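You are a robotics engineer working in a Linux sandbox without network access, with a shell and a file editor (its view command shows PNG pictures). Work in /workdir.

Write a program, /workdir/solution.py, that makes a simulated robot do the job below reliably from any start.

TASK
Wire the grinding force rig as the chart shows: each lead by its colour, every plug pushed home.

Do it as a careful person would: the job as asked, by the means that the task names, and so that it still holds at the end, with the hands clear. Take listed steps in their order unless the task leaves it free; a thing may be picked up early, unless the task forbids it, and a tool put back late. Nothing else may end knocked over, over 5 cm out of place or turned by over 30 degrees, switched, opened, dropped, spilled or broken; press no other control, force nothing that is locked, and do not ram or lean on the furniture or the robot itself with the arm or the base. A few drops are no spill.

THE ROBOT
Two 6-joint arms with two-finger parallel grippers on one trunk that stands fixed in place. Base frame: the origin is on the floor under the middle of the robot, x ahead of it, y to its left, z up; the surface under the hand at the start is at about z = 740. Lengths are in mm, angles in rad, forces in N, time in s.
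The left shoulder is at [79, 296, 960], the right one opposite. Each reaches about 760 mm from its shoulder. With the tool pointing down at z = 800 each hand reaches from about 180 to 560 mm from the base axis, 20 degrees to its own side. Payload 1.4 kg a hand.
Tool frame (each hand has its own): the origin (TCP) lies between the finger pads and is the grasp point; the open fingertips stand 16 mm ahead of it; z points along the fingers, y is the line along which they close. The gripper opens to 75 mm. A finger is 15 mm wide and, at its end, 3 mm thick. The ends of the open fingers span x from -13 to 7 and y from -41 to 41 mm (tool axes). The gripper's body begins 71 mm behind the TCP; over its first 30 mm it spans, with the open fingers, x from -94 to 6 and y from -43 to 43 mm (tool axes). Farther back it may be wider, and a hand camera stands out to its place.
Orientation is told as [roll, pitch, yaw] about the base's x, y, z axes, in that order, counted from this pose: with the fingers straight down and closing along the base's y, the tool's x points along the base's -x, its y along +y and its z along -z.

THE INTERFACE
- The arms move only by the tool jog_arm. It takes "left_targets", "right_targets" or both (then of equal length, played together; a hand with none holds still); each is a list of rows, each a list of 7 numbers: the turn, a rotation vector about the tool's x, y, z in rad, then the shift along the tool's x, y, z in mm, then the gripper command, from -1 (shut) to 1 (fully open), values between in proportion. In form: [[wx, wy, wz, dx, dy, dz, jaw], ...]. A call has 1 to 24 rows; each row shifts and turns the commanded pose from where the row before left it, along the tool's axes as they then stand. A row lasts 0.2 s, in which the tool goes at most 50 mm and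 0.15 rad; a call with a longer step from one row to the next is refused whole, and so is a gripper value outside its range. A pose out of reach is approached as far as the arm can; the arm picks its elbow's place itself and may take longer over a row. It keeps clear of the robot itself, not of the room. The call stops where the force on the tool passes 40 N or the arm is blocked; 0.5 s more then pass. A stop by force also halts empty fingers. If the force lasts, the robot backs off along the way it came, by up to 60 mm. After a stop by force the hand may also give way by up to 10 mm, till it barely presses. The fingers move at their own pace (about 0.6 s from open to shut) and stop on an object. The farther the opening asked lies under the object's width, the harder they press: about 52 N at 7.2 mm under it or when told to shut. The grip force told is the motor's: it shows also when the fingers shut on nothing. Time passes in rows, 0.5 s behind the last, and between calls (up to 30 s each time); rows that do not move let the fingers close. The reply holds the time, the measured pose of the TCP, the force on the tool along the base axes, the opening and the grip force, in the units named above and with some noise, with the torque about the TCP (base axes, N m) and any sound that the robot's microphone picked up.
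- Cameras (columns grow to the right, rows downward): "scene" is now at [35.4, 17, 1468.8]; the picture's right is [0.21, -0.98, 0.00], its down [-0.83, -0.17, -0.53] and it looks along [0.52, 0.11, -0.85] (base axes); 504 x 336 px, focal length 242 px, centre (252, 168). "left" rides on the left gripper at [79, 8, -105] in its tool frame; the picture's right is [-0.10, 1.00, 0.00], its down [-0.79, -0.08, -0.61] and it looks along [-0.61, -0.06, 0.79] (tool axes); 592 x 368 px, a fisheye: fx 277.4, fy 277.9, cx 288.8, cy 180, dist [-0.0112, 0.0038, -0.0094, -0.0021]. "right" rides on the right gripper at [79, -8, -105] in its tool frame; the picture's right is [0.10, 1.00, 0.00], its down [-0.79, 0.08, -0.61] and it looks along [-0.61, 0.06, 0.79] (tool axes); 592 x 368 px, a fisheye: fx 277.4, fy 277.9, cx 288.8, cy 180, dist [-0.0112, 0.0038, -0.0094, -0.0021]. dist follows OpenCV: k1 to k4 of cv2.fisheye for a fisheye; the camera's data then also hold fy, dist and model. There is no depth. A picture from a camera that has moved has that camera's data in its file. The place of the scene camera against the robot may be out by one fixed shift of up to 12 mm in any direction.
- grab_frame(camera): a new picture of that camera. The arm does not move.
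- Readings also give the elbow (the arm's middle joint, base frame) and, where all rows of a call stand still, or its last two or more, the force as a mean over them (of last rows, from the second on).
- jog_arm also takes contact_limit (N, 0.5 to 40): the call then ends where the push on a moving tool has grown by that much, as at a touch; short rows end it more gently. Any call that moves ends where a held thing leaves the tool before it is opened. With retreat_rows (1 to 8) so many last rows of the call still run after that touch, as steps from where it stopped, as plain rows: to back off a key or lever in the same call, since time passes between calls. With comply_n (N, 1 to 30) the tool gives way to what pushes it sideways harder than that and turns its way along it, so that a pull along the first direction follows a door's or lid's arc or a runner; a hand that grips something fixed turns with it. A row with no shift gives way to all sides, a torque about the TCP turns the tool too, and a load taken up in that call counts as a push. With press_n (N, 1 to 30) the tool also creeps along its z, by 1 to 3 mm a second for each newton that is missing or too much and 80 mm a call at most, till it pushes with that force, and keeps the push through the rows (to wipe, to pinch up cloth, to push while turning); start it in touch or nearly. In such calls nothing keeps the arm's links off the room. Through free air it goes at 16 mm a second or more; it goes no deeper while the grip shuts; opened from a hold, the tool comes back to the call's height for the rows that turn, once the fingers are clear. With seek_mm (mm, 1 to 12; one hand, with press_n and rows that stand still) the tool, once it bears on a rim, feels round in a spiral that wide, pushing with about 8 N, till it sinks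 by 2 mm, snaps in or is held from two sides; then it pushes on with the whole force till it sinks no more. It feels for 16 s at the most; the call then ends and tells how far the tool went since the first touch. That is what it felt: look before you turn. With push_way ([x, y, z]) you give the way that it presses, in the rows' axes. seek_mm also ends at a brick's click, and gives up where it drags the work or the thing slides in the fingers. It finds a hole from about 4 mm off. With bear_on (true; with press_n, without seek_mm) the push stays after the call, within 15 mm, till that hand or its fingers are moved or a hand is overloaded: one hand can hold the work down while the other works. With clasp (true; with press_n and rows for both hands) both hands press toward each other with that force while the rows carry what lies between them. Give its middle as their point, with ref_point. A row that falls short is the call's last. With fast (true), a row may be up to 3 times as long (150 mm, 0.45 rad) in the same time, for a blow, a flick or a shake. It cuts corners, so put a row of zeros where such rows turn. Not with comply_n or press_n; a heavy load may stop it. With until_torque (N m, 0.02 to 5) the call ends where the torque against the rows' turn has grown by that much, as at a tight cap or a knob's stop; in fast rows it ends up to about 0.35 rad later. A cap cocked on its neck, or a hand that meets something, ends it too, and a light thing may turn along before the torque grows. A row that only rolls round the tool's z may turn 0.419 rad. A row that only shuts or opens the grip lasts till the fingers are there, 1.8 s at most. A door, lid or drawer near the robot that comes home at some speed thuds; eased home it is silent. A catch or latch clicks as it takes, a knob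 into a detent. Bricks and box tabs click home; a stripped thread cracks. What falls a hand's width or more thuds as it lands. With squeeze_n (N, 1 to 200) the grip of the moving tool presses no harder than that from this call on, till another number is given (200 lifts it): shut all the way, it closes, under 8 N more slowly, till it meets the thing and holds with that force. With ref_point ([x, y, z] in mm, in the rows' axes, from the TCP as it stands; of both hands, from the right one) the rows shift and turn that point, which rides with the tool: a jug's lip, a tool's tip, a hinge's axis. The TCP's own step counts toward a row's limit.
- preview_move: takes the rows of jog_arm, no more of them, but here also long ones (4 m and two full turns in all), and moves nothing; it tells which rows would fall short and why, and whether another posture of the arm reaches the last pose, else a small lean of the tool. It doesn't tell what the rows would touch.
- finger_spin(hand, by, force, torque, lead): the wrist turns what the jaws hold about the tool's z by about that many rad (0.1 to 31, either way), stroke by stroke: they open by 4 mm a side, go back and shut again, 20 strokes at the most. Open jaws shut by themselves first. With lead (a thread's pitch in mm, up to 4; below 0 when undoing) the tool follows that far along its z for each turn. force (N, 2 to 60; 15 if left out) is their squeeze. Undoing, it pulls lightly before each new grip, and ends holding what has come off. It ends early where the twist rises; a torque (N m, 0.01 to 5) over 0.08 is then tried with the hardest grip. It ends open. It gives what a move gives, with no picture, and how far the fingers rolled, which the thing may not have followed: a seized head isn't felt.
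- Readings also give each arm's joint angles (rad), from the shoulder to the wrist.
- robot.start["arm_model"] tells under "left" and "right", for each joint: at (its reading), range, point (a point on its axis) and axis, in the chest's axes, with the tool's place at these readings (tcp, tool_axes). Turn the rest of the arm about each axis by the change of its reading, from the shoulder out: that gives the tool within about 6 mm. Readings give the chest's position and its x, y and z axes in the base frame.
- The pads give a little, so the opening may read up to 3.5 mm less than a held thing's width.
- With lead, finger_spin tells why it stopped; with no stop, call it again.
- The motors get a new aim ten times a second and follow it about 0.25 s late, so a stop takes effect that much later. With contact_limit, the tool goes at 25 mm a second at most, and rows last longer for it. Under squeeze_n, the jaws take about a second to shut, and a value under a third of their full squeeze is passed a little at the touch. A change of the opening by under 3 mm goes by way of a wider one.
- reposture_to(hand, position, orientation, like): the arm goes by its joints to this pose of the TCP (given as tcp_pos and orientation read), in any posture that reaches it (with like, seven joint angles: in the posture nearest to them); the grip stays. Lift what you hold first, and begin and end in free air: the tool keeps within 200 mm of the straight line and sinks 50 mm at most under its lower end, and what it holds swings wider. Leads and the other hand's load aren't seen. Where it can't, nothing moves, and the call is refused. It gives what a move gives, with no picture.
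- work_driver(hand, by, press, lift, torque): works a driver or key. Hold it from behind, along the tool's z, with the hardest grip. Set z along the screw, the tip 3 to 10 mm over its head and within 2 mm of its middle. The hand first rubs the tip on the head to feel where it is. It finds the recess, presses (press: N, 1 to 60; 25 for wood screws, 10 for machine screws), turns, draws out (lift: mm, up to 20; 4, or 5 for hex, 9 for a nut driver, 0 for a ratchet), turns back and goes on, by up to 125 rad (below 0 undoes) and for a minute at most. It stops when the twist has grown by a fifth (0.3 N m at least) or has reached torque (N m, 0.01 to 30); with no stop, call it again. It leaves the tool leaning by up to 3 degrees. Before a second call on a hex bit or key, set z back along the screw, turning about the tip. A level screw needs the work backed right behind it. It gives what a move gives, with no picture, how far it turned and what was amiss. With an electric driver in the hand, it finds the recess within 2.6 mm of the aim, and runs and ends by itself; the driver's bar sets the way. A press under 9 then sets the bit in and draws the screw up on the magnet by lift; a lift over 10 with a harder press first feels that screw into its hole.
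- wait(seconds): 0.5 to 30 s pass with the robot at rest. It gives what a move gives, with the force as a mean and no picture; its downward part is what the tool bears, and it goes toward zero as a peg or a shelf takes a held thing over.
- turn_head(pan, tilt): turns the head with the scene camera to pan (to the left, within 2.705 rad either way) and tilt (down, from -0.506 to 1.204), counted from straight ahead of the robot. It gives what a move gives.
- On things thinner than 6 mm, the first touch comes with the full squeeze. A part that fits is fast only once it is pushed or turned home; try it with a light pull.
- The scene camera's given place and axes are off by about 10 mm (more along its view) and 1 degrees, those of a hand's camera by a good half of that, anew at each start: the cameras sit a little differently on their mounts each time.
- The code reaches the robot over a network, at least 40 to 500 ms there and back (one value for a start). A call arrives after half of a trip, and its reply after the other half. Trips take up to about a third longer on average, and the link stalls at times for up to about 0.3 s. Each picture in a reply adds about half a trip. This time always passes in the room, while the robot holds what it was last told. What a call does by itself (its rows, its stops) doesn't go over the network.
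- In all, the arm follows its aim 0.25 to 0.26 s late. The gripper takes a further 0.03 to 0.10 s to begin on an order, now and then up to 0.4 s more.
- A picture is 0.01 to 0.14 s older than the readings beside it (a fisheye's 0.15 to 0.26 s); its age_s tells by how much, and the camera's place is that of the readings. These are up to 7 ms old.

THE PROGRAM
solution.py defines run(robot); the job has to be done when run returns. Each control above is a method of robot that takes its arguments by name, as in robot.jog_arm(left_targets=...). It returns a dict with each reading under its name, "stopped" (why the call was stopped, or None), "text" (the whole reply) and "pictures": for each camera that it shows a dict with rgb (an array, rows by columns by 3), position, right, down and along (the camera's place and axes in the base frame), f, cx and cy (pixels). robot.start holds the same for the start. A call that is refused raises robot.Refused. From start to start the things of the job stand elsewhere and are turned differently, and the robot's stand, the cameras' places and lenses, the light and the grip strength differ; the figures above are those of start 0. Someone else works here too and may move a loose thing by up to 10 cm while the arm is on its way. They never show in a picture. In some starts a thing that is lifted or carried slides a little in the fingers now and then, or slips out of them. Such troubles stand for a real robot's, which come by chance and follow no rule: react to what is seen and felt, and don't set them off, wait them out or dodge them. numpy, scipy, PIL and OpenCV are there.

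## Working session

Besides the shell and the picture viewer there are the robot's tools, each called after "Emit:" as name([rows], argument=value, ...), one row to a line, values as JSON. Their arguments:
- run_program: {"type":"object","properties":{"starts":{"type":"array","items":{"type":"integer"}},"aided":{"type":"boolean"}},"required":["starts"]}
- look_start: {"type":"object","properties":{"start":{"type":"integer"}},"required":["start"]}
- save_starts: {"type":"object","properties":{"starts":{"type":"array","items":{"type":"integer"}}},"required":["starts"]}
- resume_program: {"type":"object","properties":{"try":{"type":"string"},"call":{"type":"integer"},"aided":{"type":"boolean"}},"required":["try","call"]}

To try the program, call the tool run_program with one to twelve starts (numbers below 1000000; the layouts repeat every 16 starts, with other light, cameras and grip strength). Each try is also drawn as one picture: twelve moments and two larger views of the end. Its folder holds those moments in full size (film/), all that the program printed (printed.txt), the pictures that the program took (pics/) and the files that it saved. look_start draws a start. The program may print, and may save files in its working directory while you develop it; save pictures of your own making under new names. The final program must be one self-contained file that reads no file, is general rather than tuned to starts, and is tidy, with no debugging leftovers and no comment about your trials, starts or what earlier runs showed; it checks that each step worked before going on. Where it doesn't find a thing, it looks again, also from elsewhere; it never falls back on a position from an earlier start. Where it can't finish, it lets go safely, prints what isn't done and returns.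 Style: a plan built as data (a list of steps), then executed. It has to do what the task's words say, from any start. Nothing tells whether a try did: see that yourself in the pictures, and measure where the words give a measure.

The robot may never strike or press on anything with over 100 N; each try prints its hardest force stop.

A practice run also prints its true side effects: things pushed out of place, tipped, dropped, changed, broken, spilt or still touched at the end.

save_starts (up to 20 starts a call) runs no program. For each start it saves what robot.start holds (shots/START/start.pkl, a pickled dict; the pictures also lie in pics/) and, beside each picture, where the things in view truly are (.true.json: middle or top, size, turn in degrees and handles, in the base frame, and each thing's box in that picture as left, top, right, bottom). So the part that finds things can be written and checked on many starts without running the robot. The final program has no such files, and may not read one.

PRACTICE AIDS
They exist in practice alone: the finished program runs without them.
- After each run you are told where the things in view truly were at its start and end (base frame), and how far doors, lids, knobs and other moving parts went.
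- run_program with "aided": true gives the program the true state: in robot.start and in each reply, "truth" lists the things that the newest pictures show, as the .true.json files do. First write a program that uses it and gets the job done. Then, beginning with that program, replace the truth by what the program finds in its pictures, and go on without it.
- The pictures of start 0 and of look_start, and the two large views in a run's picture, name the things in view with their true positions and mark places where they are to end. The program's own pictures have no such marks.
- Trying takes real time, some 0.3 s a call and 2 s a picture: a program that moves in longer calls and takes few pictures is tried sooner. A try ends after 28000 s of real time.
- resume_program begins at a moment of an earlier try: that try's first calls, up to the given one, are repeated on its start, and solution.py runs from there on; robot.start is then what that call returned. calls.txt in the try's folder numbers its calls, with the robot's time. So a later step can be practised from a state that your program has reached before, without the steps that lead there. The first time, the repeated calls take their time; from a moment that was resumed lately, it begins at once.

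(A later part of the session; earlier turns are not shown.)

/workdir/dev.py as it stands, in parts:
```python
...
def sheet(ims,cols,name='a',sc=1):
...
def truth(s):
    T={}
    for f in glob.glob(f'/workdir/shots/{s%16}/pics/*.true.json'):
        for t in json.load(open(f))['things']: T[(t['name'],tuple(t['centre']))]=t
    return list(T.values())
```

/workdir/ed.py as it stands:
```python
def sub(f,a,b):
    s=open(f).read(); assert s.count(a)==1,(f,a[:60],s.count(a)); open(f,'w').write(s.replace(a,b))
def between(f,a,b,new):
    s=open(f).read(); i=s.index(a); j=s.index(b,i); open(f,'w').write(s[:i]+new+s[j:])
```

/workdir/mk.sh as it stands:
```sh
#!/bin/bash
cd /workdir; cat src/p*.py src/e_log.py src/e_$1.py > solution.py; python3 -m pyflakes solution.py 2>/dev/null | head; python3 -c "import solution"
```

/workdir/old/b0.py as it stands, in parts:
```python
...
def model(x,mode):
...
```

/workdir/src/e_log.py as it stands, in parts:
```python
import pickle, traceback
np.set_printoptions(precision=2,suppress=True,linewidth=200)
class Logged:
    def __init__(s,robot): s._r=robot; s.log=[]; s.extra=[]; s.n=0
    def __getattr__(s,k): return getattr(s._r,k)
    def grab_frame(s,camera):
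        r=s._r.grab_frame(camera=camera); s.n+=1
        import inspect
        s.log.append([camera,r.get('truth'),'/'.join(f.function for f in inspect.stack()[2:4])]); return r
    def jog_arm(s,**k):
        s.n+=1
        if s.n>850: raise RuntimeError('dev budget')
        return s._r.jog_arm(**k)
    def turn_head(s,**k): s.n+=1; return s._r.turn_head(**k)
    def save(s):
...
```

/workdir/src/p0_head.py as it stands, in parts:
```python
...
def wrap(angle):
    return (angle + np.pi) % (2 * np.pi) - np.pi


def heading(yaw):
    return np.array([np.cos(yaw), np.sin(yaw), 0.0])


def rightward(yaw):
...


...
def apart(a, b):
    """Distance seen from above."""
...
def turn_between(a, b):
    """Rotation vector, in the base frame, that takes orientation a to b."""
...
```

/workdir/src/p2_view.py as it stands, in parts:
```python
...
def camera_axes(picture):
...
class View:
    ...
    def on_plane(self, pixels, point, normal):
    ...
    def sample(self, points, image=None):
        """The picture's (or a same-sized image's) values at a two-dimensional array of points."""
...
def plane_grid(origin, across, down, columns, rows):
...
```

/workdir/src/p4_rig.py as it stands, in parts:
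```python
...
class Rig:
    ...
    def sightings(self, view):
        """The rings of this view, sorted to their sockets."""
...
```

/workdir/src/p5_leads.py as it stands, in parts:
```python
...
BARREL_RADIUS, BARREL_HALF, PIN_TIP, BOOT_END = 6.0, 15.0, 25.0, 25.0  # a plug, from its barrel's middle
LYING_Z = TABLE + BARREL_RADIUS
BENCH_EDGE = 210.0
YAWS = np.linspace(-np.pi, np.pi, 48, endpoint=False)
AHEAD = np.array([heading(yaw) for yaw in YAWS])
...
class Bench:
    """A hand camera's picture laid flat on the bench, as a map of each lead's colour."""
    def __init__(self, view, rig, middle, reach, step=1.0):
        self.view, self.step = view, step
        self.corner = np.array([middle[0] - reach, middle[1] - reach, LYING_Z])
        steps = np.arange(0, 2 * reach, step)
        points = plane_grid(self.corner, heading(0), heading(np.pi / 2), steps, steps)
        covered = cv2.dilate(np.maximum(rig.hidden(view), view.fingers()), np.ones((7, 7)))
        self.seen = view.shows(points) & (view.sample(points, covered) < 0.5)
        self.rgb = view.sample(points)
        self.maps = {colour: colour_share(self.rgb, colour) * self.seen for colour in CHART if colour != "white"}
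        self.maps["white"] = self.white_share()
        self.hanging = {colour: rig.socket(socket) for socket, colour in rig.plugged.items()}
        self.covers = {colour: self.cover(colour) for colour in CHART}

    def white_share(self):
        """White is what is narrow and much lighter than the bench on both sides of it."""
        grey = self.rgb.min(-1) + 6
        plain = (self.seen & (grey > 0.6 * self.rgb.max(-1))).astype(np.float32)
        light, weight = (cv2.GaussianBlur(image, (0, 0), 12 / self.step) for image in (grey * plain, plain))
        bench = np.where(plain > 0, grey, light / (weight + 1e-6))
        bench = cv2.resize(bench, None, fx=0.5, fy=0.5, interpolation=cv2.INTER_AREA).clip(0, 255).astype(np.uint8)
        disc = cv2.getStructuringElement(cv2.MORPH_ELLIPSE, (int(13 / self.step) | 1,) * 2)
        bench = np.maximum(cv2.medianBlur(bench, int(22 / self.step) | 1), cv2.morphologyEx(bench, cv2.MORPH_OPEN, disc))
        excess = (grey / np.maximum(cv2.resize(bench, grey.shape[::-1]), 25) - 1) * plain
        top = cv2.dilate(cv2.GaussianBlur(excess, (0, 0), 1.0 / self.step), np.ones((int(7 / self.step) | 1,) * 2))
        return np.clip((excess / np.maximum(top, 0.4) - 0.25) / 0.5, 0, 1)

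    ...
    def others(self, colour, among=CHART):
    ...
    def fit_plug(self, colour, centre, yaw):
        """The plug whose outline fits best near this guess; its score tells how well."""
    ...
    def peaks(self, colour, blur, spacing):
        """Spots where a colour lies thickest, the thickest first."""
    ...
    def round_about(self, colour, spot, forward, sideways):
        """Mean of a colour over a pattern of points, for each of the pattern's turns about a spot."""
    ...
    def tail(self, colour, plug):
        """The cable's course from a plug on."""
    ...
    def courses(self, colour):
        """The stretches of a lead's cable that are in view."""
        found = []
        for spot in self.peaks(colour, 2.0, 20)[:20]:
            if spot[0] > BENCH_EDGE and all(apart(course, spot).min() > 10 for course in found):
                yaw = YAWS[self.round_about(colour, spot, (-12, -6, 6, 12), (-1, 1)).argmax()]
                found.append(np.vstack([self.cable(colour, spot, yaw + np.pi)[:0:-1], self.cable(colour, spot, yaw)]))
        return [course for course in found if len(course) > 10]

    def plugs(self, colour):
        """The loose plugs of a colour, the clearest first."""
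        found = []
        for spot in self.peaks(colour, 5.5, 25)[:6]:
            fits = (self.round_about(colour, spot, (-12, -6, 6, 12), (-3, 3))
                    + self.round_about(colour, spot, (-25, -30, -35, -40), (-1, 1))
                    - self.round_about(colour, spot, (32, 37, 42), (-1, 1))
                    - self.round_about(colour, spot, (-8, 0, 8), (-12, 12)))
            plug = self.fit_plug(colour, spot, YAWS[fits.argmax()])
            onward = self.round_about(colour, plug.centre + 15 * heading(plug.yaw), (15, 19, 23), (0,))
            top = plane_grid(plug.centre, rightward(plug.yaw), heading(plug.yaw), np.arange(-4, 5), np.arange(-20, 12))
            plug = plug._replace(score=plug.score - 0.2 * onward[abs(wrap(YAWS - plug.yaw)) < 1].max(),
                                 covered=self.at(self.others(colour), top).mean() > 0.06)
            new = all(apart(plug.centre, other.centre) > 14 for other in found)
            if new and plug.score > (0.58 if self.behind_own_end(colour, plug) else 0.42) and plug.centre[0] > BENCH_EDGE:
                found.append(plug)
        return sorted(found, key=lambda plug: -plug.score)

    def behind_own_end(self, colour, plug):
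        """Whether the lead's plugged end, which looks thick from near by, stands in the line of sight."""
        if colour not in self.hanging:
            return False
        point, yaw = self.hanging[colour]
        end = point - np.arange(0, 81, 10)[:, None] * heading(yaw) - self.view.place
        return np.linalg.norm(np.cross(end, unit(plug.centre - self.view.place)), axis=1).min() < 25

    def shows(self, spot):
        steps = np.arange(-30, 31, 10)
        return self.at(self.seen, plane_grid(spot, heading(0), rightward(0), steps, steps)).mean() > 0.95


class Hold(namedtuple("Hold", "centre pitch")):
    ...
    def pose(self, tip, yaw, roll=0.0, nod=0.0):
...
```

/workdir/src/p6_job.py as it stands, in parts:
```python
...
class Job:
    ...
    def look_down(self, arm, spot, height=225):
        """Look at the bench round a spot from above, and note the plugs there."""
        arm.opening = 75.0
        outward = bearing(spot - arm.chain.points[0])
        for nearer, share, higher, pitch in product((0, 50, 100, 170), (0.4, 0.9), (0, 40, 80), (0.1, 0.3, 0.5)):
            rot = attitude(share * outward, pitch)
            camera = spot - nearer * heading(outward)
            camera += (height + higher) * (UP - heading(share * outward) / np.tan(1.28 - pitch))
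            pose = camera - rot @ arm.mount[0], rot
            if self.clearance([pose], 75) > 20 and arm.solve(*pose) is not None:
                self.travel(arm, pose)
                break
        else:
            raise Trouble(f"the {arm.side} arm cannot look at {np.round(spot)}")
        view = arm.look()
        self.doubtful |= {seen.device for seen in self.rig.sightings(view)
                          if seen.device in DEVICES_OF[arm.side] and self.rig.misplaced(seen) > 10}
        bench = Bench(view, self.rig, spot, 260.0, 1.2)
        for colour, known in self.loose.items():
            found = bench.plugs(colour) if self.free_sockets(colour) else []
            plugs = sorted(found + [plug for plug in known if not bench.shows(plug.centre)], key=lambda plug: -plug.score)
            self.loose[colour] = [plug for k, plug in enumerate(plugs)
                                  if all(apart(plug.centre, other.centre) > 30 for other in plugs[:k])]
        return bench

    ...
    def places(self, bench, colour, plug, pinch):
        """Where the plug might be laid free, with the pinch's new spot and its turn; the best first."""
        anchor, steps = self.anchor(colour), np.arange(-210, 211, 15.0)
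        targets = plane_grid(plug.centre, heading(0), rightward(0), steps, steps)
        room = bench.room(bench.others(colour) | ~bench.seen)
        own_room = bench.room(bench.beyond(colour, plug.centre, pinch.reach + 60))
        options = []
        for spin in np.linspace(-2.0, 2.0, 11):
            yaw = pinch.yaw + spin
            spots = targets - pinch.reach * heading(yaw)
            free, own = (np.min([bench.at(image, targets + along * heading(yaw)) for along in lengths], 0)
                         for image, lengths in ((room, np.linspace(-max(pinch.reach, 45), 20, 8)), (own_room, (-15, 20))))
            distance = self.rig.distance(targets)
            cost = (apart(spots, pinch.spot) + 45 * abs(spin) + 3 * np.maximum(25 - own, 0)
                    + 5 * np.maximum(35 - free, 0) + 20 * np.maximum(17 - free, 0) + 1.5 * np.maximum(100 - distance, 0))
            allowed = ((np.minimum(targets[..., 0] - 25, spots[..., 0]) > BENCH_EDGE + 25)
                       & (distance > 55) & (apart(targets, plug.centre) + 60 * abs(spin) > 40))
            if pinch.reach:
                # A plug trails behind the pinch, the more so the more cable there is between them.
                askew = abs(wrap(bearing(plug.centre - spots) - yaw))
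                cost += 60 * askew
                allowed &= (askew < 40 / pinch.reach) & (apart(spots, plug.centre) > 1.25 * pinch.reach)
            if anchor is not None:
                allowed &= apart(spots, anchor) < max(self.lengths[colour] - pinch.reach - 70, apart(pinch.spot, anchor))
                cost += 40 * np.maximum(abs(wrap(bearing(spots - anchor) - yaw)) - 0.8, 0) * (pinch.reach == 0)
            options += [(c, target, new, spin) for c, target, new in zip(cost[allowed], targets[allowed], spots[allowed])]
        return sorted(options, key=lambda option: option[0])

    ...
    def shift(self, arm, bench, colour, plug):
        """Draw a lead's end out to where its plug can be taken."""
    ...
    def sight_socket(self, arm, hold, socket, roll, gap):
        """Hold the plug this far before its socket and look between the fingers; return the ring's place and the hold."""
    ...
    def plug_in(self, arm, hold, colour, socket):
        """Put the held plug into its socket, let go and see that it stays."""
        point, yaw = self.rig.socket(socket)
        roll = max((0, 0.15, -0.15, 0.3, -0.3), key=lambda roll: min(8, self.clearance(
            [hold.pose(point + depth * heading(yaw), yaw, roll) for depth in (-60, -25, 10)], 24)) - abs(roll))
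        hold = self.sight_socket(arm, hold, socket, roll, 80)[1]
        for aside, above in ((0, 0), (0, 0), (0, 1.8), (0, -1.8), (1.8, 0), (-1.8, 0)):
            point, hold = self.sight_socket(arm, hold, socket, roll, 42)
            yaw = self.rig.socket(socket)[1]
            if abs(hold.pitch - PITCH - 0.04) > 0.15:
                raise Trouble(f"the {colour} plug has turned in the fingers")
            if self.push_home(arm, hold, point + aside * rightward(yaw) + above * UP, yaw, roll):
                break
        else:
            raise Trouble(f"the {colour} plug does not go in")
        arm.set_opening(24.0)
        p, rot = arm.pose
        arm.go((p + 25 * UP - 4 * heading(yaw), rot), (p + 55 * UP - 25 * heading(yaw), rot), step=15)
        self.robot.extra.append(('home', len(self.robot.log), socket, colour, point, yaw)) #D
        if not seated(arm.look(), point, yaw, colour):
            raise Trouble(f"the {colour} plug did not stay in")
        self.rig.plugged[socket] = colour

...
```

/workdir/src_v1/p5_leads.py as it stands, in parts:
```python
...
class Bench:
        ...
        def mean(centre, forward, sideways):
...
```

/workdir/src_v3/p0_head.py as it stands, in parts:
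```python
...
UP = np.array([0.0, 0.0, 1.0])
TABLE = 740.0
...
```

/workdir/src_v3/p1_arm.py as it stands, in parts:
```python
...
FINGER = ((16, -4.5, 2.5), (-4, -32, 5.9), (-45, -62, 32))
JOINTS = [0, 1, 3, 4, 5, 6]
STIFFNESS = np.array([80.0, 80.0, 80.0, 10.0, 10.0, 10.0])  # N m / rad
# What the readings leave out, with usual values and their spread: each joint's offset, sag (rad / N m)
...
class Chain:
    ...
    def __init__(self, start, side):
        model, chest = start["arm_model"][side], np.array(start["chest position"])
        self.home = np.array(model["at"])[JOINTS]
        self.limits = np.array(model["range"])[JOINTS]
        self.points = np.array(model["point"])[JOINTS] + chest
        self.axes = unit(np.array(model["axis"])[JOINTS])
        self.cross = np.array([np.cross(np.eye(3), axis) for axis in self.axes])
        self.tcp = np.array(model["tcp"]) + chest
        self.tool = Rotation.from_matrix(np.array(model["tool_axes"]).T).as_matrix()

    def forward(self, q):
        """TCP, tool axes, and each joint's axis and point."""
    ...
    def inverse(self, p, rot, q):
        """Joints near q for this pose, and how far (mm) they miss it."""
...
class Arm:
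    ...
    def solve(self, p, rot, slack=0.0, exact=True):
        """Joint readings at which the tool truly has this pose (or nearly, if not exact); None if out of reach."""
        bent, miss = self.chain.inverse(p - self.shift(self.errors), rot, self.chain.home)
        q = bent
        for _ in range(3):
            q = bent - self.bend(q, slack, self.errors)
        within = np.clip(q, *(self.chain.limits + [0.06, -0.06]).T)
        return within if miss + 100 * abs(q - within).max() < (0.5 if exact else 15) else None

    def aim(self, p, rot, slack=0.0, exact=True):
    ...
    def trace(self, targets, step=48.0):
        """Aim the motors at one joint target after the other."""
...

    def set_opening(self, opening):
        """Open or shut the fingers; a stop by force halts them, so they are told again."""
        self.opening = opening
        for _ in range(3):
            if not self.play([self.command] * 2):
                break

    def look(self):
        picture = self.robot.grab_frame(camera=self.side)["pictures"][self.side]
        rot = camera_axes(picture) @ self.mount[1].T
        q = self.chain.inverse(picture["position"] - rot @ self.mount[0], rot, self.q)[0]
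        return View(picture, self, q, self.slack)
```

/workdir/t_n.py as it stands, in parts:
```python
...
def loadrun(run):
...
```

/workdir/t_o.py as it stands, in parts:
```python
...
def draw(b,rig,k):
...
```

View /workdir/v/a.png

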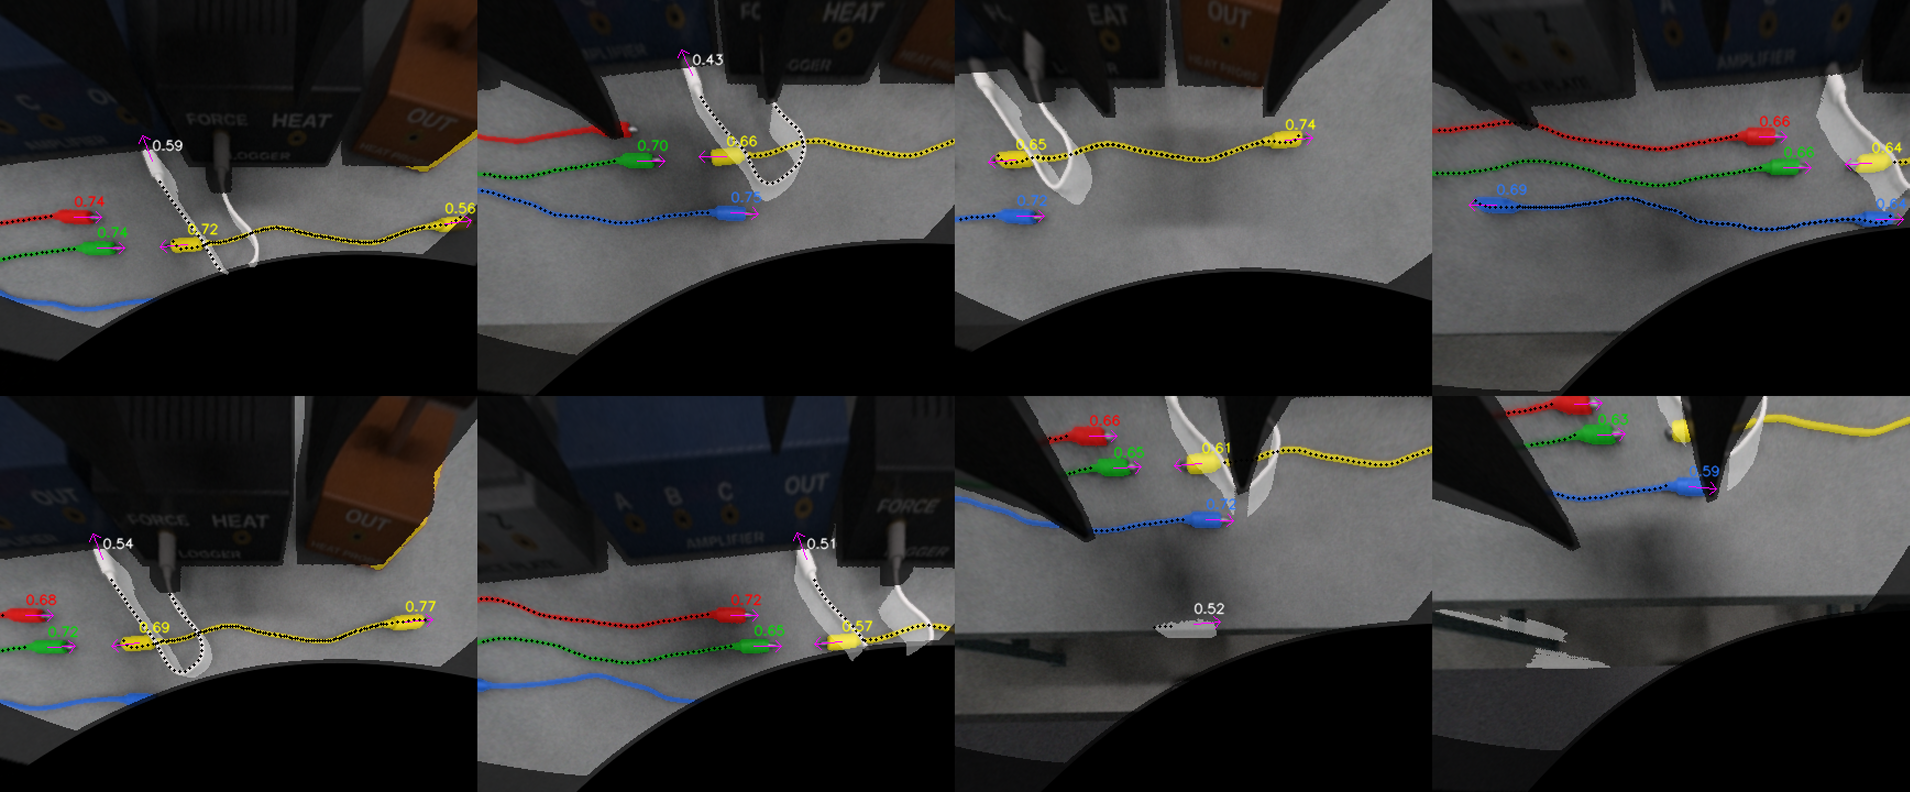

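```bash
cd /workdir && cat > t_w2.py <<'E'
from t_n import *
print([(t['name'],t.get('yaw')) for t in truth(0) if 'plug' not in t['name'] and 'lead' not in t['name']])
for run in sorted(glob.glob('runs/028_*'))[:12]:
    arms,V,at=loadrun(run[5:]); ks=[k for k,v in enumerate(V) if v.tag.startswith('look_down')][:14]; o=[]
    for k in ks:
        v=V[k]; c=v.on_plane(np.array([289.,90]),LYING_Z*UP,UP); b=Bench(v,at(k),c,260,1.2); g=b.rgb.min(-1)+6
        for p in b.plugs('white'):
            ins=np.median(b.at(g,plane_grid(p.centre,rightward(p.yaw),heading(p.yaw),np.arange(-3,4),np.arange(-10,11))))
            side=max(np.median(b.at(g,plane_grid(p.centre,rightward(p.yaw),heading(p.yaw),s*np.arange(14,20),np.arange(-10,11)))) for s in(-1,1))
            o.append(f'{k}:{p.centre[0]:.0f} s{p.score:.2f} c{ins/side:.2f} t{len(b.tail("white",p))}')
    print(run[-2:],' | '.join(o))
E
python3 t_w2.py
```

```text
[('amplifier', -86.0)]
16 8:420 s0.61 c1.42 t27 | 9:420 s0.73 c1.47 t9 | 21:452 s0.76 c1.57 t50 | 21:419 s0.70 c1.42 t50 | 22:453 s0.80 c1.48 t8 | 30:419 s0.83 c1.51 t30 | 36:415 s0.82 c1.70 t49 | 36:451 s0.78 c1.54 t49 | 37:451 s0.82 c1.77 t27 | 43:415 s0.81 c1.68 t49 | 43:450 s0.79 c1.63 t49 | 44:452 s0.80 c1.65 t49 | 44:417 s0.75 c1.40 t49 | 46:415 s0.82 c1.79 t50 | 46:452 s0.79 c1.65 t49 | 52:451 s0.66 c1.32 t44
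17 8:415 s0.81 c2.13 t14 | 21:418 s0.85 c2.18 t41 | 22:417 s0.83 c2.13 t12 | 23:458 s0.78 c2.22 t12 | 24:457 s0.81 c2.03 t43 | 30:412 s0.84 c2.08 t14 | 31:414 s0.82 c1.87 t11
18 23:535 s0.65 c1.98 t1 | 24:538 s0.80 c1.69 t8 | 25:473 s0.80 c1.51 t16 | 25:537 s0.73 c2.02 t12 | 26:470 s0.84 c1.57 t43
19 8:353 s0.83 c1.92 t40 | 9:354 s0.62 c1.73 t1 | 21:357 s0.83 c2.05 t41 | 22:317 s0.80 c1.64 t48 | 23:319 s0.78 c1.76 t8 | 30:353 s0.68 c1.75 t31 | 43:353 s0.78 c1.78 t26 | 49:351 s0.81 c1.88 t49 | 49:317 s0.64 c1.70 t49 | 50:317 s0.80 c1.83 t21 | 56:351 s0.82 c1.88 t49
21 22:484 s0.71 c1.95 t6 | 23:485 s0.80 c1.94 t14 | 24:504 s0.76 c1.79 t12 | 25:504 s0.81 c1.68 t41 | 31:492 s0.61 c1.97 t21 | 32:491 s0.75 c1.88 t10 | 33:490 s0.46 c2.03 t42 | 35:408 s0.83 c1.60 t44
22 22:417 s0.75 c1.80 t5 | 23:414 s0.84 c2.07 t47 | 24:411 s0.76 c1.61 t46 | 31:420 s0.66 c1.84 t21 | 37:413 s0.81 c1.82 t40 | 38:415 s0.84 c2.19 t41 | 48:413 s0.86 c2.18 t46 | 49:415 s0.85 c2.20 t47
23 22:471 s0.72 c1.99 t14 | 23:500 s0.73 c1.74 t15 | 23:470 s0.69 c2.00 t22 | 24:501 s0.71 c1.70 t5 | 25:500 s0.80 c1.68 t42 | 31:512 s0.59 c2.11 t20 | 32:510 s0.43 c2.22 t40 | 35:512 s0.54 c2.01 t40 | 36:511 s0.51 c2.12 t15 | 37:247 s0.52 c1.36 t4
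24 24:423 s0.78 c2.05 t14 | 25:431 s0.75 c1.98 t45 | 26:432 s0.56 c1.71 t38 | 27:432 s0.83 c1.93 t43 | 33:440 s0.85 c1.79 t18 | 34:441 s0.88 c1.80 t6 | 52:523 s0.54 c1.60 t5
25 8:414 s0.75 c1.68 t5 | 21:410 s0.82 c1.58 t34 | 22:411 s0.78 c1.69 t50 | 23:432 s0.76 c1.80 t19 | 30:415 s0.81 c1.52 t26 | 31:414 s0.83 c1.45 t31 | 36:424 s0.84 c1.36 t29 | 44:419 s0.82 c1.48 t30 | 45:415 s0.78 c1.77 t33 | 47:416 s0.74 c1.71 t2 | 53:429 s0.82 c1.53 t43
26 8:347 s0.81 c1.89 t37 | 22:351 s0.83 c1.81 t40 | 23:359 s0.81 c1.71 t51 | 23:352 s0.60 c1.72 t51 | 24:358 s0.79 c1.59 t11 | 35:346 s0.78 c1.64 t20 | 36:346 s0.53 c1.64 t41 | 50:346 s0.80 c1.81 t38 | 52:348 s0.80 c1.66 t31
27 8:455 s0.80 c2.11 t18 | 8:234 s0.66 c1.87 t13 | 9:458 s0.55 c2.17 t1 | 22:459 s0.84 c1.96 t5 | 23:487 s0.81 c2.05 t20 | 24:490 s0.74 c2.23 t10 | 24:490 s0.47 c1.55 t1 | 35:455 s0.77 c1.96 t29 | 41:456 s0.86 c2.02 t40 | 48:450 s0.83 c1.92 t40 | 60:238 s0.60 c1.54 t14 | 60:240 s0.48 c1.46 t16 | 61:241 s0.72 c1.41 t2 | 61:473 s0.48 c1.46 t1
28 8:245 s0.57 c2.72 t1 | 8:245 s0.44 c2.55 t10 | 22:459 s0.76 c2.37 t9 | 23:459 s0.83 c2.40 t50 | 23:481 s0.75 c2.35 t21 | 24:481 s0.80 c2.39 t44 | 31:466 s0.69 c2.07 t6 | 31:464 s0.54 c2.45 t1 | 32:464 s0.74 c2.14 t24 | 32:460 s0.43 c1.66 t1 | 33:464 s0.68 c2.20 t1 | 33:244 s0.65 c2.43 t14 | 33:247 s0.53 c1.23 t15 | 36:244 s0.64 c2.64 t13 | 36:245 s0.52 c1.00 t12 | 38:245 s0.70 c2.72 t17 | 38:247 s0.44 c0.64 t18 | 44:480 s0.82 c2.17 t42
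```

```bash
cd /workdir && cat > /tmp/e2.py <<'E'
import sys; sys.path.insert(0,'/workdir')
from ed import *
sub('src/p5_leads.py','''        self.rgb = view.sample(points)
''','''        self.rgb = view.sample(points)
        self.seen &= points[..., 0] > self.front_edge() + 6
''')
sub('src/p5_leads.py','''    def white_share(self):''','''    def front_edge(self):
        """The x of the bench's front edge: the last long, sharp line across the picture near the robot."""
        xs = np.arange(NEAREST_EDGE, FARTHEST_EDGE)
        points = plane_grid(self.view.place * [0, 1, 0] + TABLE * UP, heading(0), rightward(0), xs, np.arange(-200, 200, 4))
        light, shown = np.log(self.view.sample(points).mean(-1) + 15), self.view.shows(points)
        shown = shown[:, 4:] & shown[:, :-4]
        sharp = (abs(light[:, 4:] - light[:, :-4]) > 0.12) & shown
        return xs[2:-2][sharp.sum(0) > np.maximum(0.6 * shown.sum(0), 12)].max(initial=NEAREST_EDGE)

    def white_share(self):''')
sub('src/p5_leads.py','BENCH_EDGE = 210.0\n','NEAREST_EDGE, FARTHEST_EDGE = 200.0, 260.0  # where the bench may begin\n')
sub('src/p5_leads.py','if spot[0] > BENCH_EDGE and all(','if all(')
sub('src/p5_leads.py',' and plug.centre[0] > BENCH_EDGE:',':')
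sub('src/p6_job.py','> BENCH_EDGE + 25)','> FARTHEST_EDGE - 5)')
E
python3 /tmp/e2.py; sed -i 's/c{ins\/side:.2f} t{len(b.tail("white",p))}/e{b.front_edge():.0f}/; s/\[:14\]/[:22]/' t_w2.py; python3 t_w2.py
```

```text
[('amplifier', -86.0)]
16 8:420 s0.61 e240 | 9:420 s0.73 e244 | 21:452 s0.76 e241 | 21:419 s0.70 e241 | 22:453 s0.80 e243 | 30:419 s0.83 e200 | 36:415 s0.82 e200 | 36:451 s0.78 e200 | 37:451 s0.82 e200 | 43:415 s0.81 e200 | 43:450 s0.79 e200 | 44:452 s0.80 e239 | 44:417 s0.75 e239 | 46:415 s0.82 e200 | 46:452 s0.79 e200 | 52:451 s0.66 e200 | 53:417 s0.78 e200 | 59:404 s0.74 e200 | 60:405 s0.65 e200 | 61:405 s0.66 e241 | 63:358 s0.74 e241 | 65:357 s0.79 e240
17 8:415 s0.81 e214 | 21:418 s0.85 e210 | 22:417 s0.83 e200 | 23:458 s0.78 e200 | 24:457 s0.81 e200 | 30:412 s0.84 e200 | 31:414 s0.82 e200
18 23:535 s0.65 e245 | 24:538 s0.80 e246 | 25:473 s0.80 e245 | 25:537 s0.73 e245 | 26:470 s0.84 e200 | 41:548 s0.59 e200
19 8:353 s0.83 e200 | 9:354 s0.62 e200 | 21:357 s0.83 e200 | 22:317 s0.80 e200 | 23:319 s0.78 e200 | 30:353 s0.68 e200 | 43:353 s0.78 e200 | 49:351 s0.81 e200 | 49:317 s0.64 e200 | 50:317 s0.80 e200 | 56:351 s0.82 e200 | 62:317 s0.82 e200 | 63:352 s0.83 e200 | 69:287 s0.82 e200 | 70:286 s0.81 e200 | 72:272 s0.76 e200 | 73:271 s0.79 e200 | 75:273 s0.71 e200
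21 22:484 s0.71 e246 | 23:485 s0.80 e246 | 24:504 s0.76 e244 | 25:504 s0.81 e200 | 31:492 s0.61 e200 | 32:491 s0.75 e200 | 33:490 s0.46 e245 | 35:408 s0.83 e200
22 22:417 s0.75 e200 | 23:414 s0.84 e253 | 24:411 s0.76 e200 | 31:420 s0.66 e200 | 37:413 s0.81 e200 | 38:415 s0.84 e200 | 48:413 s0.86 e200 | 49:415 s0.85 e200 | 51:414 s0.85 e200 | 54:414 s0.85 e200 | 55:412 s0.81 e200 | 57:415 s0.85 e200 | 58:411 s0.83 e200
23 22:471 s0.72 e244 | 23:500 s0.73 e245 | 23:470 s0.69 e245 | 24:501 s0.71 e249 | 25:500 s0.80 e200 | 31:512 s0.59 e200 | 32:510 s0.43 e240 | 35:512 s0.54 e200 | 36:511 s0.51 e200 | 40:511 s0.44 e242 | 43:512 s0.52 e200
24 24:423 s0.78 e207 | 25:431 s0.75 e200 | 26:432 s0.56 e200 | 27:432 s0.83 e200 | 33:440 s0.85 e200 | 34:441 s0.88 e200 | 52:523 s0.54 e200
25 8:414 s0.75 e200 | 21:410 s0.82 e200 | 22:411 s0.78 e200 | 23:432 s0.76 e200 | 30:415 s0.81 e200 | 31:414 s0.83 e200 | 36:424 s0.84 e200 | 44:419 s0.82 e200 | 45:415 s0.78 e200 | 47:416 s0.74 e200 | 53:429 s0.82 e200 | 54:409 s0.84 e200 | 56:430 s0.80 e200 | 57:409 s0.84 e200 | 63:394 s0.88 e200 | 64:393 s0.81 e200 | 66:393 s0.79 e200
26 8:347 s0.81 e244 | 22:351 s0.83 e247 | 23:359 s0.81 e247 | 23:352 s0.60 e247 | 24:358 s0.79 e200 | 35:346 s0.78 e200 | 36:346 s0.53 e200 | 50:346 s0.80 e242 | 52:348 s0.80 e200 | 58:358 s0.81 e200 | 64:335 s0.84 e243
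27 8:455 s0.80 e244 | 9:458 s0.55 e246 | 22:459 s0.84 e248 | 23:487 s0.81 e245 | 24:490 s0.74 e200 | 24:490 s0.47 e200 | 35:455 s0.77 e200 | 41:456 s0.86 e200 | 48:450 s0.83 e200 | 61:473 s0.48 e248 | 76:445 s0.58 e245 | 79:450 s0.68 e244
28 22:459 s0.76 e249 | 23:459 s0.83 e247 | 23:481 s0.75 e247 | 24:481 s0.80 e247 | 31:466 s0.69 e200 | 31:464 s0.54 e200 | 32:464 s0.74 e200 | 32:460 s0.43 e200 | 33:464 s0.68 e253 | 44:480 s0.82 e200 | 50:461 s0.84 e200 | 51:463 s0.87 e200 | 51:372 s0.47 e200
```

```bash
cd /workdir && cat > /tmp/e3.py <<'E'
import sys; sys.path.insert(0,'/workdir')
from ed import *
sub('src/p5_leads.py','''        self.seen &= points[..., 0] > self.front_edge() + 6
''','')
sub('src/p5_leads.py','''self.maps["white"] = self.white_share()''','''self.maps["white"] = self.white_share() * (points[..., 0] > self.front_edge() + 6)''')
sub('src/p5_leads.py','''            if all(apart(course, spot).min() > 10''','''            if spot[0] > NEAREST_EDGE and all(apart(course, spot).min() > 10''')
sub('src/p5_leads.py','''            if new and plug.score > (0.58 if self.behind_own_end(colour, plug) else 0.42):''','''            if new and plug.centre[0] > NEAREST_EDGE and plug.score > (0.58 if self.behind_own_end(colour, plug) else 0.42):''')
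E
python3 /tmp/e3.py; cat > t_o2.py <<'E'
from t_o import *
ims=[]
for a in sys.argv[2:]:
    s,ks=a.split(':'); arms,V,at=loadrun(f'{sys.argv[1]}_start{s}')
    for k in map(int,ks.split(',')):
        v=V[k]; c=v.on_plane(np.array([289.,90]),LYING_Z*UP,UP)
        b=Bench(v,at(k),c,260,1.2); ims.append(draw(b,at(k),f'{s}:{k}')[20:380])
sheet(ims,4,sc=1.1)
E
python3 t_o2.py 028 27:24,61 28:31,32,51 18:41 24:52 26:23
```

```text
(no output)
```

View /workdir/v/a.png

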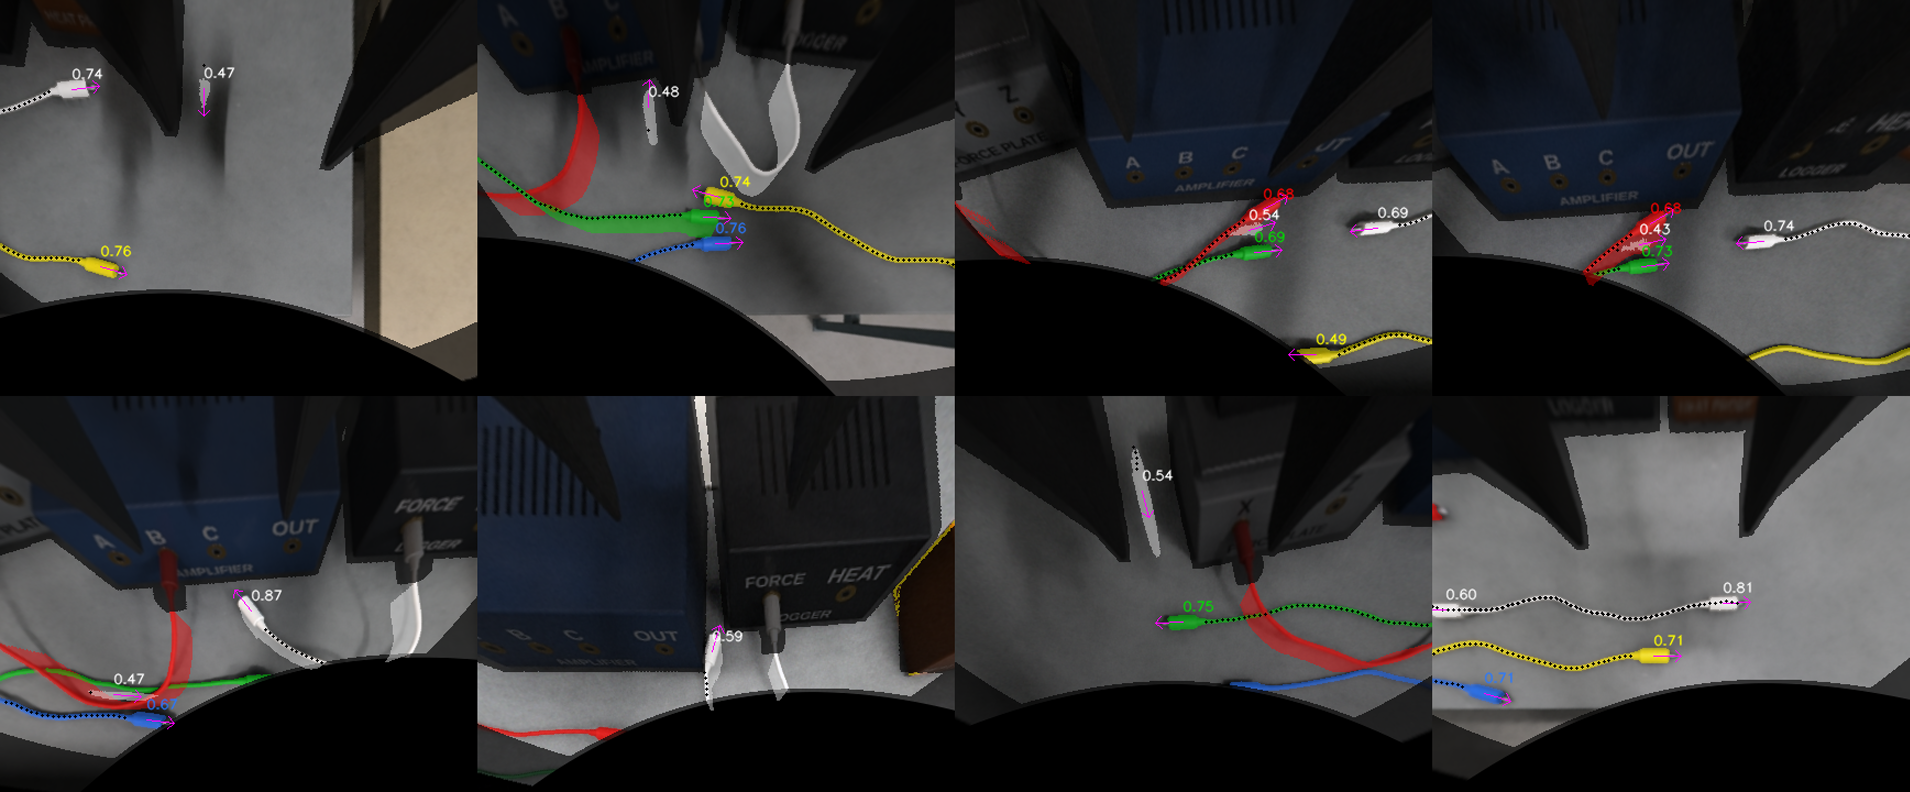

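```bash
cd /workdir && cat > /tmp/e4.py <<'E'
import sys; sys.path.insert(0,'/workdir')
from ed import *
between('src/p5_leads.py','''    def plugs(self, colour):''','    def behind_own_end(','''    def plug_at(self, colour, spot):
        """The plug that a thick spot would be; it scores less where the colour runs on ahead, or no cable behind."""
        fits = (self.round_about(colour, spot, (-12, -6, 6, 12), (-3, 3))
                + self.round_about(colour, spot, (-25, -30, -35, -40), (-1, 1))
                - self.round_about(colour, spot, (32, 37, 42), (-1, 1))
                - self.round_about(colour, spot, (-8, 0, 8), (-12, 12)))
        plug = self.fit_plug(colour, spot, YAWS[fits.argmax()])
        ahead, across = heading(plug.yaw), rightward(plug.yaw)
        onward = self.round_about(colour, plug.centre + BARREL_HALF * ahead, (15, 19, 23), (0,))
        top = plane_grid(plug.centre, across, ahead, np.arange(-4, 5), np.arange(-20, 12))
        behind = plane_grid(plug.centre, across, ahead, np.arange(-8, 9), np.arange(-48, -28))
        bare = len(self.tail(colour, plug)) < 6 and self.at(self.seen, behind).mean() > 0.8
        score = plug.score - 0.2 * onward[abs(wrap(YAWS - plug.yaw)) < 1].max() - 0.15 * bare
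        return plug._replace(score=score, covered=self.at(self.others(colour), top).mean() > 0.06)

    def plugs(self, colour):
        """The loose plugs of a colour, the clearest first."""
        found = []
        for spot in self.peaks(colour, 5.5, 25)[:6]:
            plug = self.plug_at(colour, spot)
            clear = plug.score > (0.58 if self.behind_own_end(colour, plug) else 0.42)
            if clear and plug.centre[0] > NEAREST_EDGE and all(apart(plug.centre, old.centre) > 14 for old in found):
                found.append(plug)
        return sorted(found, key=lambda plug: -plug.score)

''')
sub('src/p1_arm.py','''        self.limits = np.array(model["range"])[JOINTS]
''','''        self.limits = np.array(model["range"])[JOINTS]
        self.limits[ELBOW, 1] = min(self.limits[ELBOW, 1], 2.86)  # folded farther, the arm nears its own shoulder
''')
sub('src/p1_arm.py','JOINTS = [0, 1, 3, 4, 5, 6]\n','JOINTS, ELBOW = [0, 1, 3, 4, 5, 6], 2\nTRUNK = np.array([215.0, 440.0, 875.0])  # a hand\'s camera has no room below all of these x, |y| and z\n')
sub('src/p1_arm.py','''        bent, miss = self.chain.inverse(p - self.shift(self.errors), rot, self.chain.home)
        q = bent
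''','''        bent, miss = self.chain.inverse(p - self.shift(self.errors), rot, self.chain.home)
        q = bent
''')
sub('src/p1_arm.py','''        return within if miss + 100 * abs(q - within).max() < (0.5 if exact else 15) else None
''','''        p, rot = self.chain.forward(within)[:2]
        if miss + 100 * abs(q - within).max() > (0.5 if exact else 15) or (abs(p + rot @ self.mount[0]) < TRUNK).all():
            return None
        return within
''')
sub('src/p1_arm.py','''        rot = camera_axes(picture) @ self.mount[1].T
''','''        print('      lag', np.round(self.command[0] - self.reading[0], 1), np.round(turn_between(self.reading[1], self.command[1]), 3)) #D
        rot = camera_axes(picture) @ self.mount[1].T
''')
sub('src/p6_job.py','''        hold = self.sight_socket(arm, hold, socket, roll, 80)[1]
''','''        for gap in (80, 68, 56):
            if arm.solve(*hold.pose(point - (gap + 10) * heading(yaw), yaw, roll)) is not None:
                hold = self.sight_socket(arm, hold, socket, roll, gap)[1]
                break
''')
E
python3 /tmp/e4.py; python3 t_w2.py | cut -c1-420; python3 - <<'E'
from t_n import *
arms,V,at=loadrun('028_start22'); print(arms['left'].chain.limits)
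for l in open('runs/028_start22/trace.txt'):
    if 'TROUBLE' in l or 'connect' in l: print(l[:150].strip())
E
```

```text
[('amplifier', -86.0)]
16 8:420 s0.61 e240 | 9:420 s0.73 e244 | 21:452 s0.76 e241 | 21:419 s0.70 e241 | 22:453 s0.80 e243 | 30:419 s0.83 e200 | 36:415 s0.82 e200 | 36:451 s0.78 e200 | 37:451 s0.82 e200 | 43:415 s0.81 e200 | 43:450 s0.79 e200 | 44:452 s0.80 e239 | 44:417 s0.75 e239 | 46:415 s0.82 e200 | 46:452 s0.79 e200 | 52:451 s0.66 e200 | 53:417 s0.78 e200 | 59:404 s0.74 e200 | 60:405 s0.65 e200 | 61:405 s0.66 e241 | 63:358 s0.74 e241 |
17 8:415 s0.81 e214 | 21:418 s0.85 e210 | 22:417 s0.83 e200 | 23:458 s0.78 e200 | 24:457 s0.81 e200 | 30:412 s0.84 e200 | 31:414 s0.82 e200
18 23:535 s0.65 e245 | 24:538 s0.80 e246 | 25:473 s0.80 e245 | 25:537 s0.73 e245 | 26:470 s0.84 e200 | 41:548 s0.44 e200
19 8:353 s0.83 e200 | 9:354 s0.47 e200 | 21:357 s0.83 e200 | 22:317 s0.80 e200 | 23:319 s0.78 e200 | 30:353 s0.68 e200 | 43:353 s0.78 e200 | 49:351 s0.81 e200 | 49:317 s0.64 e200 | 50:317 s0.80 e200 | 56:351 s0.82 e200 | 62:317 s0.82 e200 | 63:352 s0.83 e200 | 69:287 s0.82 e200 | 70:286 s0.81 e200 | 72:272 s0.76 e200 | 73:271 s0.79 e200 | 75:273 s0.71 e200
21 22:484 s0.71 e246 | 23:485 s0.80 e246 | 24:504 s0.76 e244 | 25:504 s0.81 e200 | 31:492 s0.61 e200 | 32:491 s0.75 e200 | 33:490 s0.46 e245 | 35:408 s0.83 e200
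22 22:417 s0.60 e200 | 23:414 s0.84 e253 | 24:411 s0.76 e200 | 31:420 s0.66 e200 | 37:413 s0.81 e200 | 38:415 s0.84 e200 | 48:413 s0.86 e200 | 49:415 s0.85 e200 | 51:414 s0.85 e200 | 54:414 s0.85 e200 | 55:412 s0.81 e200 | 57:415 s0.85 e200 | 58:411 s0.83 e200
23 22:471 s0.72 e244 | 23:500 s0.73 e245 | 23:470 s0.69 e245 | 24:501 s0.56 e249 | 25:500 s0.80 e200 | 31:512 s0.59 e200 | 32:510 s0.43 e240 | 35:512 s0.54 e200 | 36:511 s0.51 e200 | 40:511 s0.44 e242 | 43:512 s0.52 e200
24 24:423 s0.78 e207 | 25:431 s0.75 e200 | 26:432 s0.56 e200 | 27:432 s0.83 e200 | 33:440 s0.85 e200 | 34:441 s0.88 e200
25 8:414 s0.60 e200 | 21:410 s0.82 e200 | 22:411 s0.78 e200 | 23:432 s0.76 e200 | 30:415 s0.81 e200 | 31:414 s0.83 e200 | 36:424 s0.84 e200 | 44:419 s0.82 e200 | 45:415 s0.78 e200 | 47:416 s0.74 e200 | 53:429 s0.82 e200 | 54:409 s0.84 e200 | 56:430 s0.80 e200 | 57:409 s0.84 e200 | 63:394 s0.88 e200 | 64:393 s0.81 e200 | 66:393 s0.79 e200
26 8:347 s0.81 e244 | 22:351 s0.83 e247 | 23:359 s0.81 e247 | 23:352 s0.60 e247 | 24:358 s0.79 e200 | 35:346 s0.78 e200 | 36:346 s0.53 e200 | 50:346 s0.80 e242 | 52:348 s0.80 e200 | 58:358 s0.81 e200 | 64:335 s0.84 e243
27 8:455 s0.80 e244 | 22:459 s0.69 e248 | 23:487 s0.81 e245 | 24:490 s0.74 e200 | 35:455 s0.77 e200 | 41:456 s0.86 e200 | 48:450 s0.83 e200 | 76:445 s0.43 e245 | 79:450 s0.53 e244
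28 22:459 s0.76 e249 | 23:459 s0.83 e247 | 23:481 s0.75 e247 | 24:481 s0.80 e247 | 31:466 s0.69 e200 | 32:464 s0.74 e200 | 33:464 s0.53 e253 | 44:480 s0.82 e200 | 50:461 s0.84 e200 | 51:463 s0.87 e200
[[-2.58  3.02]
 [-1.54  2.06]
 [ 0.03  2.86]
 [-1.54  1.54]
 [ 0.03  3.11]
 [-2.06  2.06]]
connect yellow: socket HEAT of the logger is not where it was
connect yellow: the fingers do not get down to the bench
connect yellow: the fingers do not get down to the bench
connect yellow: the fingers do not get down to the bench
connect yellow: the fingers do not get down to the bench
connect yellow: the fingers do not get down to the bench
connect yellow: the fingers do not get down to the bench
connect yellow: the fingers do not get down to the bench
connect white: the white plug is not seen where it was
connect white: the fingers do not get down to the bench
connect white: the fingers do not get down to the bench
connect white: the fingers do not get down to the bench
connect white: the fingers do not get down to the bench
connect white: the fingers do not get down to the bench
connect white: the fingers do not get down to the bench
connect white: the fingers do not get down to the bench
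connect yellow: the fingers do not get down to the bench
connect yellow: the fingers do not get down to the bench
connect yellow: the fingers do not get down to the bench
connect yellow: the right arm was stopped: stopped in row 6 (right hand): the arm was blocked (arm near the robot's body); the commanded pose is now t
connect white: the fingers missed the white lead
```

```bash
cd /workdir && cat > /tmp/e5.py <<'E'
import sys; sys.path.insert(0,'/workdir')
from ed import *
sub('src/p5_leads.py','''        behind = plane_grid(plug.centre, across, ahead, np.arange(-8, 9), np.arange(-48, -28))
        bare = len(self.tail(colour, plug)) < 6 and self.at(self.seen, behind).mean() > 0.8
''','''        tail = self.tail(colour, plug)
        bare = len(tail) < 6 and self.shows(tail[-1], 12)
''')
sub('src/p5_leads.py','''    def shows(self, spot):
        steps = np.arange(-30, 31, 10)
''','''    def shows(self, spot, reach=30):
        steps = np.linspace(-reach, reach, 7)
''')
sub('src/p1_arm.py','''    def set_opening(self, opening):''','''    def catch_up(self):
        """In free air: where the robot has cut a move short without a word, count on from where the hand is."""
        if np.linalg.norm(self.command[0] - self.reading[0]) > 20:
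            print('   CATCH UP', self.command[0] - self.reading[0], file=self.robot.out) #D
            self.command = self.reading

    def set_opening(self, opening):''')
sub('src/p6_job.py','''        view = arm.look()
        self.doubtful |= {seen.device for seen in self.rig.sightings(view)''','''        arm.catch_up()
        view = arm.look()
        self.doubtful |= {seen.device for seen in self.rig.sightings(view)''')
sub('src/e_log.py','s.n>850','s.n>1000')
E
python3 /tmp/e5.py; python3 t_w2.py | tr '|' '\n' | grep -E 's0\.[45]'; grep -h -B6 -A3 "stopped" runs/028_start21/trace.txt runs/028_start24/trace.txt | cut -c1-250
```

```text
 41:548 s0.59 e200
 9:354 s0.47 e200 
 33:490 s0.46 e245 
 31:512 s0.59 e200 
 32:510 s0.43 e240 
 35:512 s0.54 e200 
 36:511 s0.51 e200 
 40:511 s0.44 e242 
 43:512 s0.52 e200
 26:432 s0.56 e200 
 36:346 s0.53 e200 
 76:445 s0.43 e245 
 79:450 s0.53 e244
 33:464 s0.53 e253 
   rest [5.04 0.95 0.76] 11.6
   seated red 0.71 -0.24
red ('amplifier', 'B') [472.62 -51.82 746.  ] -51 0.79415476 call 189 pic 48
   clutter [np.int64(0), np.int64(0), np.int64(0)] 79.736084 False
   near -0.2 -1.1 -0.1 0.8426933
   down [-1.3   0.57  2.25] -2.5 [-4.9, 4.7, 6.3] [  3.12   1.49 -14.49]
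      ! 199 stopped in row 2 (left hand): the force on the tool passed its limit at 40 N (the readings are from after the stop); the commanded pose is now the measured one
   down [ 2.75 -1.51  3.  ] -2.5 [0.9, -1.2, 0.3] [-1.38  3.34 -8.94]
   hold 1.0 1.0 3.17
   hold -0.25 0.0 3.61
--
   ring [ 0.   -0.01  0.22] [ 0.2  -0.28  0.  ]
   before [-3.61  1.08  1.42] 11.7
   in [-1.46 -1.43 -1.34] 11.7
   push 6 [ 1.02 -2.21  0.17] 11.7
   push 8.5 [ 3.21 -2.2   0.91] 11.7
   push 10.5 [ 4.61 -2.48  1.17] 11.7
      ! 739 stopped in row 8 (left hand): the arm was blocked; the commanded pose is now the measured one
   push 12 [ 2.25 -2.01 -0.71] 11.7
   rest [ 1.88 -1.38 -0.52] 11.7
   out [-0.32  0.45  0.14] 11.7
--
   out [-1.86  1.71  1.12] 11.7
connect blue: the blue plug does not go in
blue ('force plate', 'Z') [297.78 260.66 746.  ] 55 0.7789602 call 799 pic 137
   clutter [np.int64(0), np.int64(0), np.int64(0)] 55.673958 False
   near 6.4 -1.2 -0.4 0.7677802
   down [0.02 0.7  3.63] -2.5 [-10.9, -7.0, 27.4] [-4.9   0.11 -9.92]
      ! 809 stopped in row 1 (left hand): the force on the tool passed its limit at 40 N (the readings are from after the stop); the commanded pose is now the measured one
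   hold -0.75 -0.5 1.76
   hold -0.5 0.0 1.61
   ring score 0.46
```

```bash
cd /workdir && ./mk.sh try
```

```text
(no output)
```

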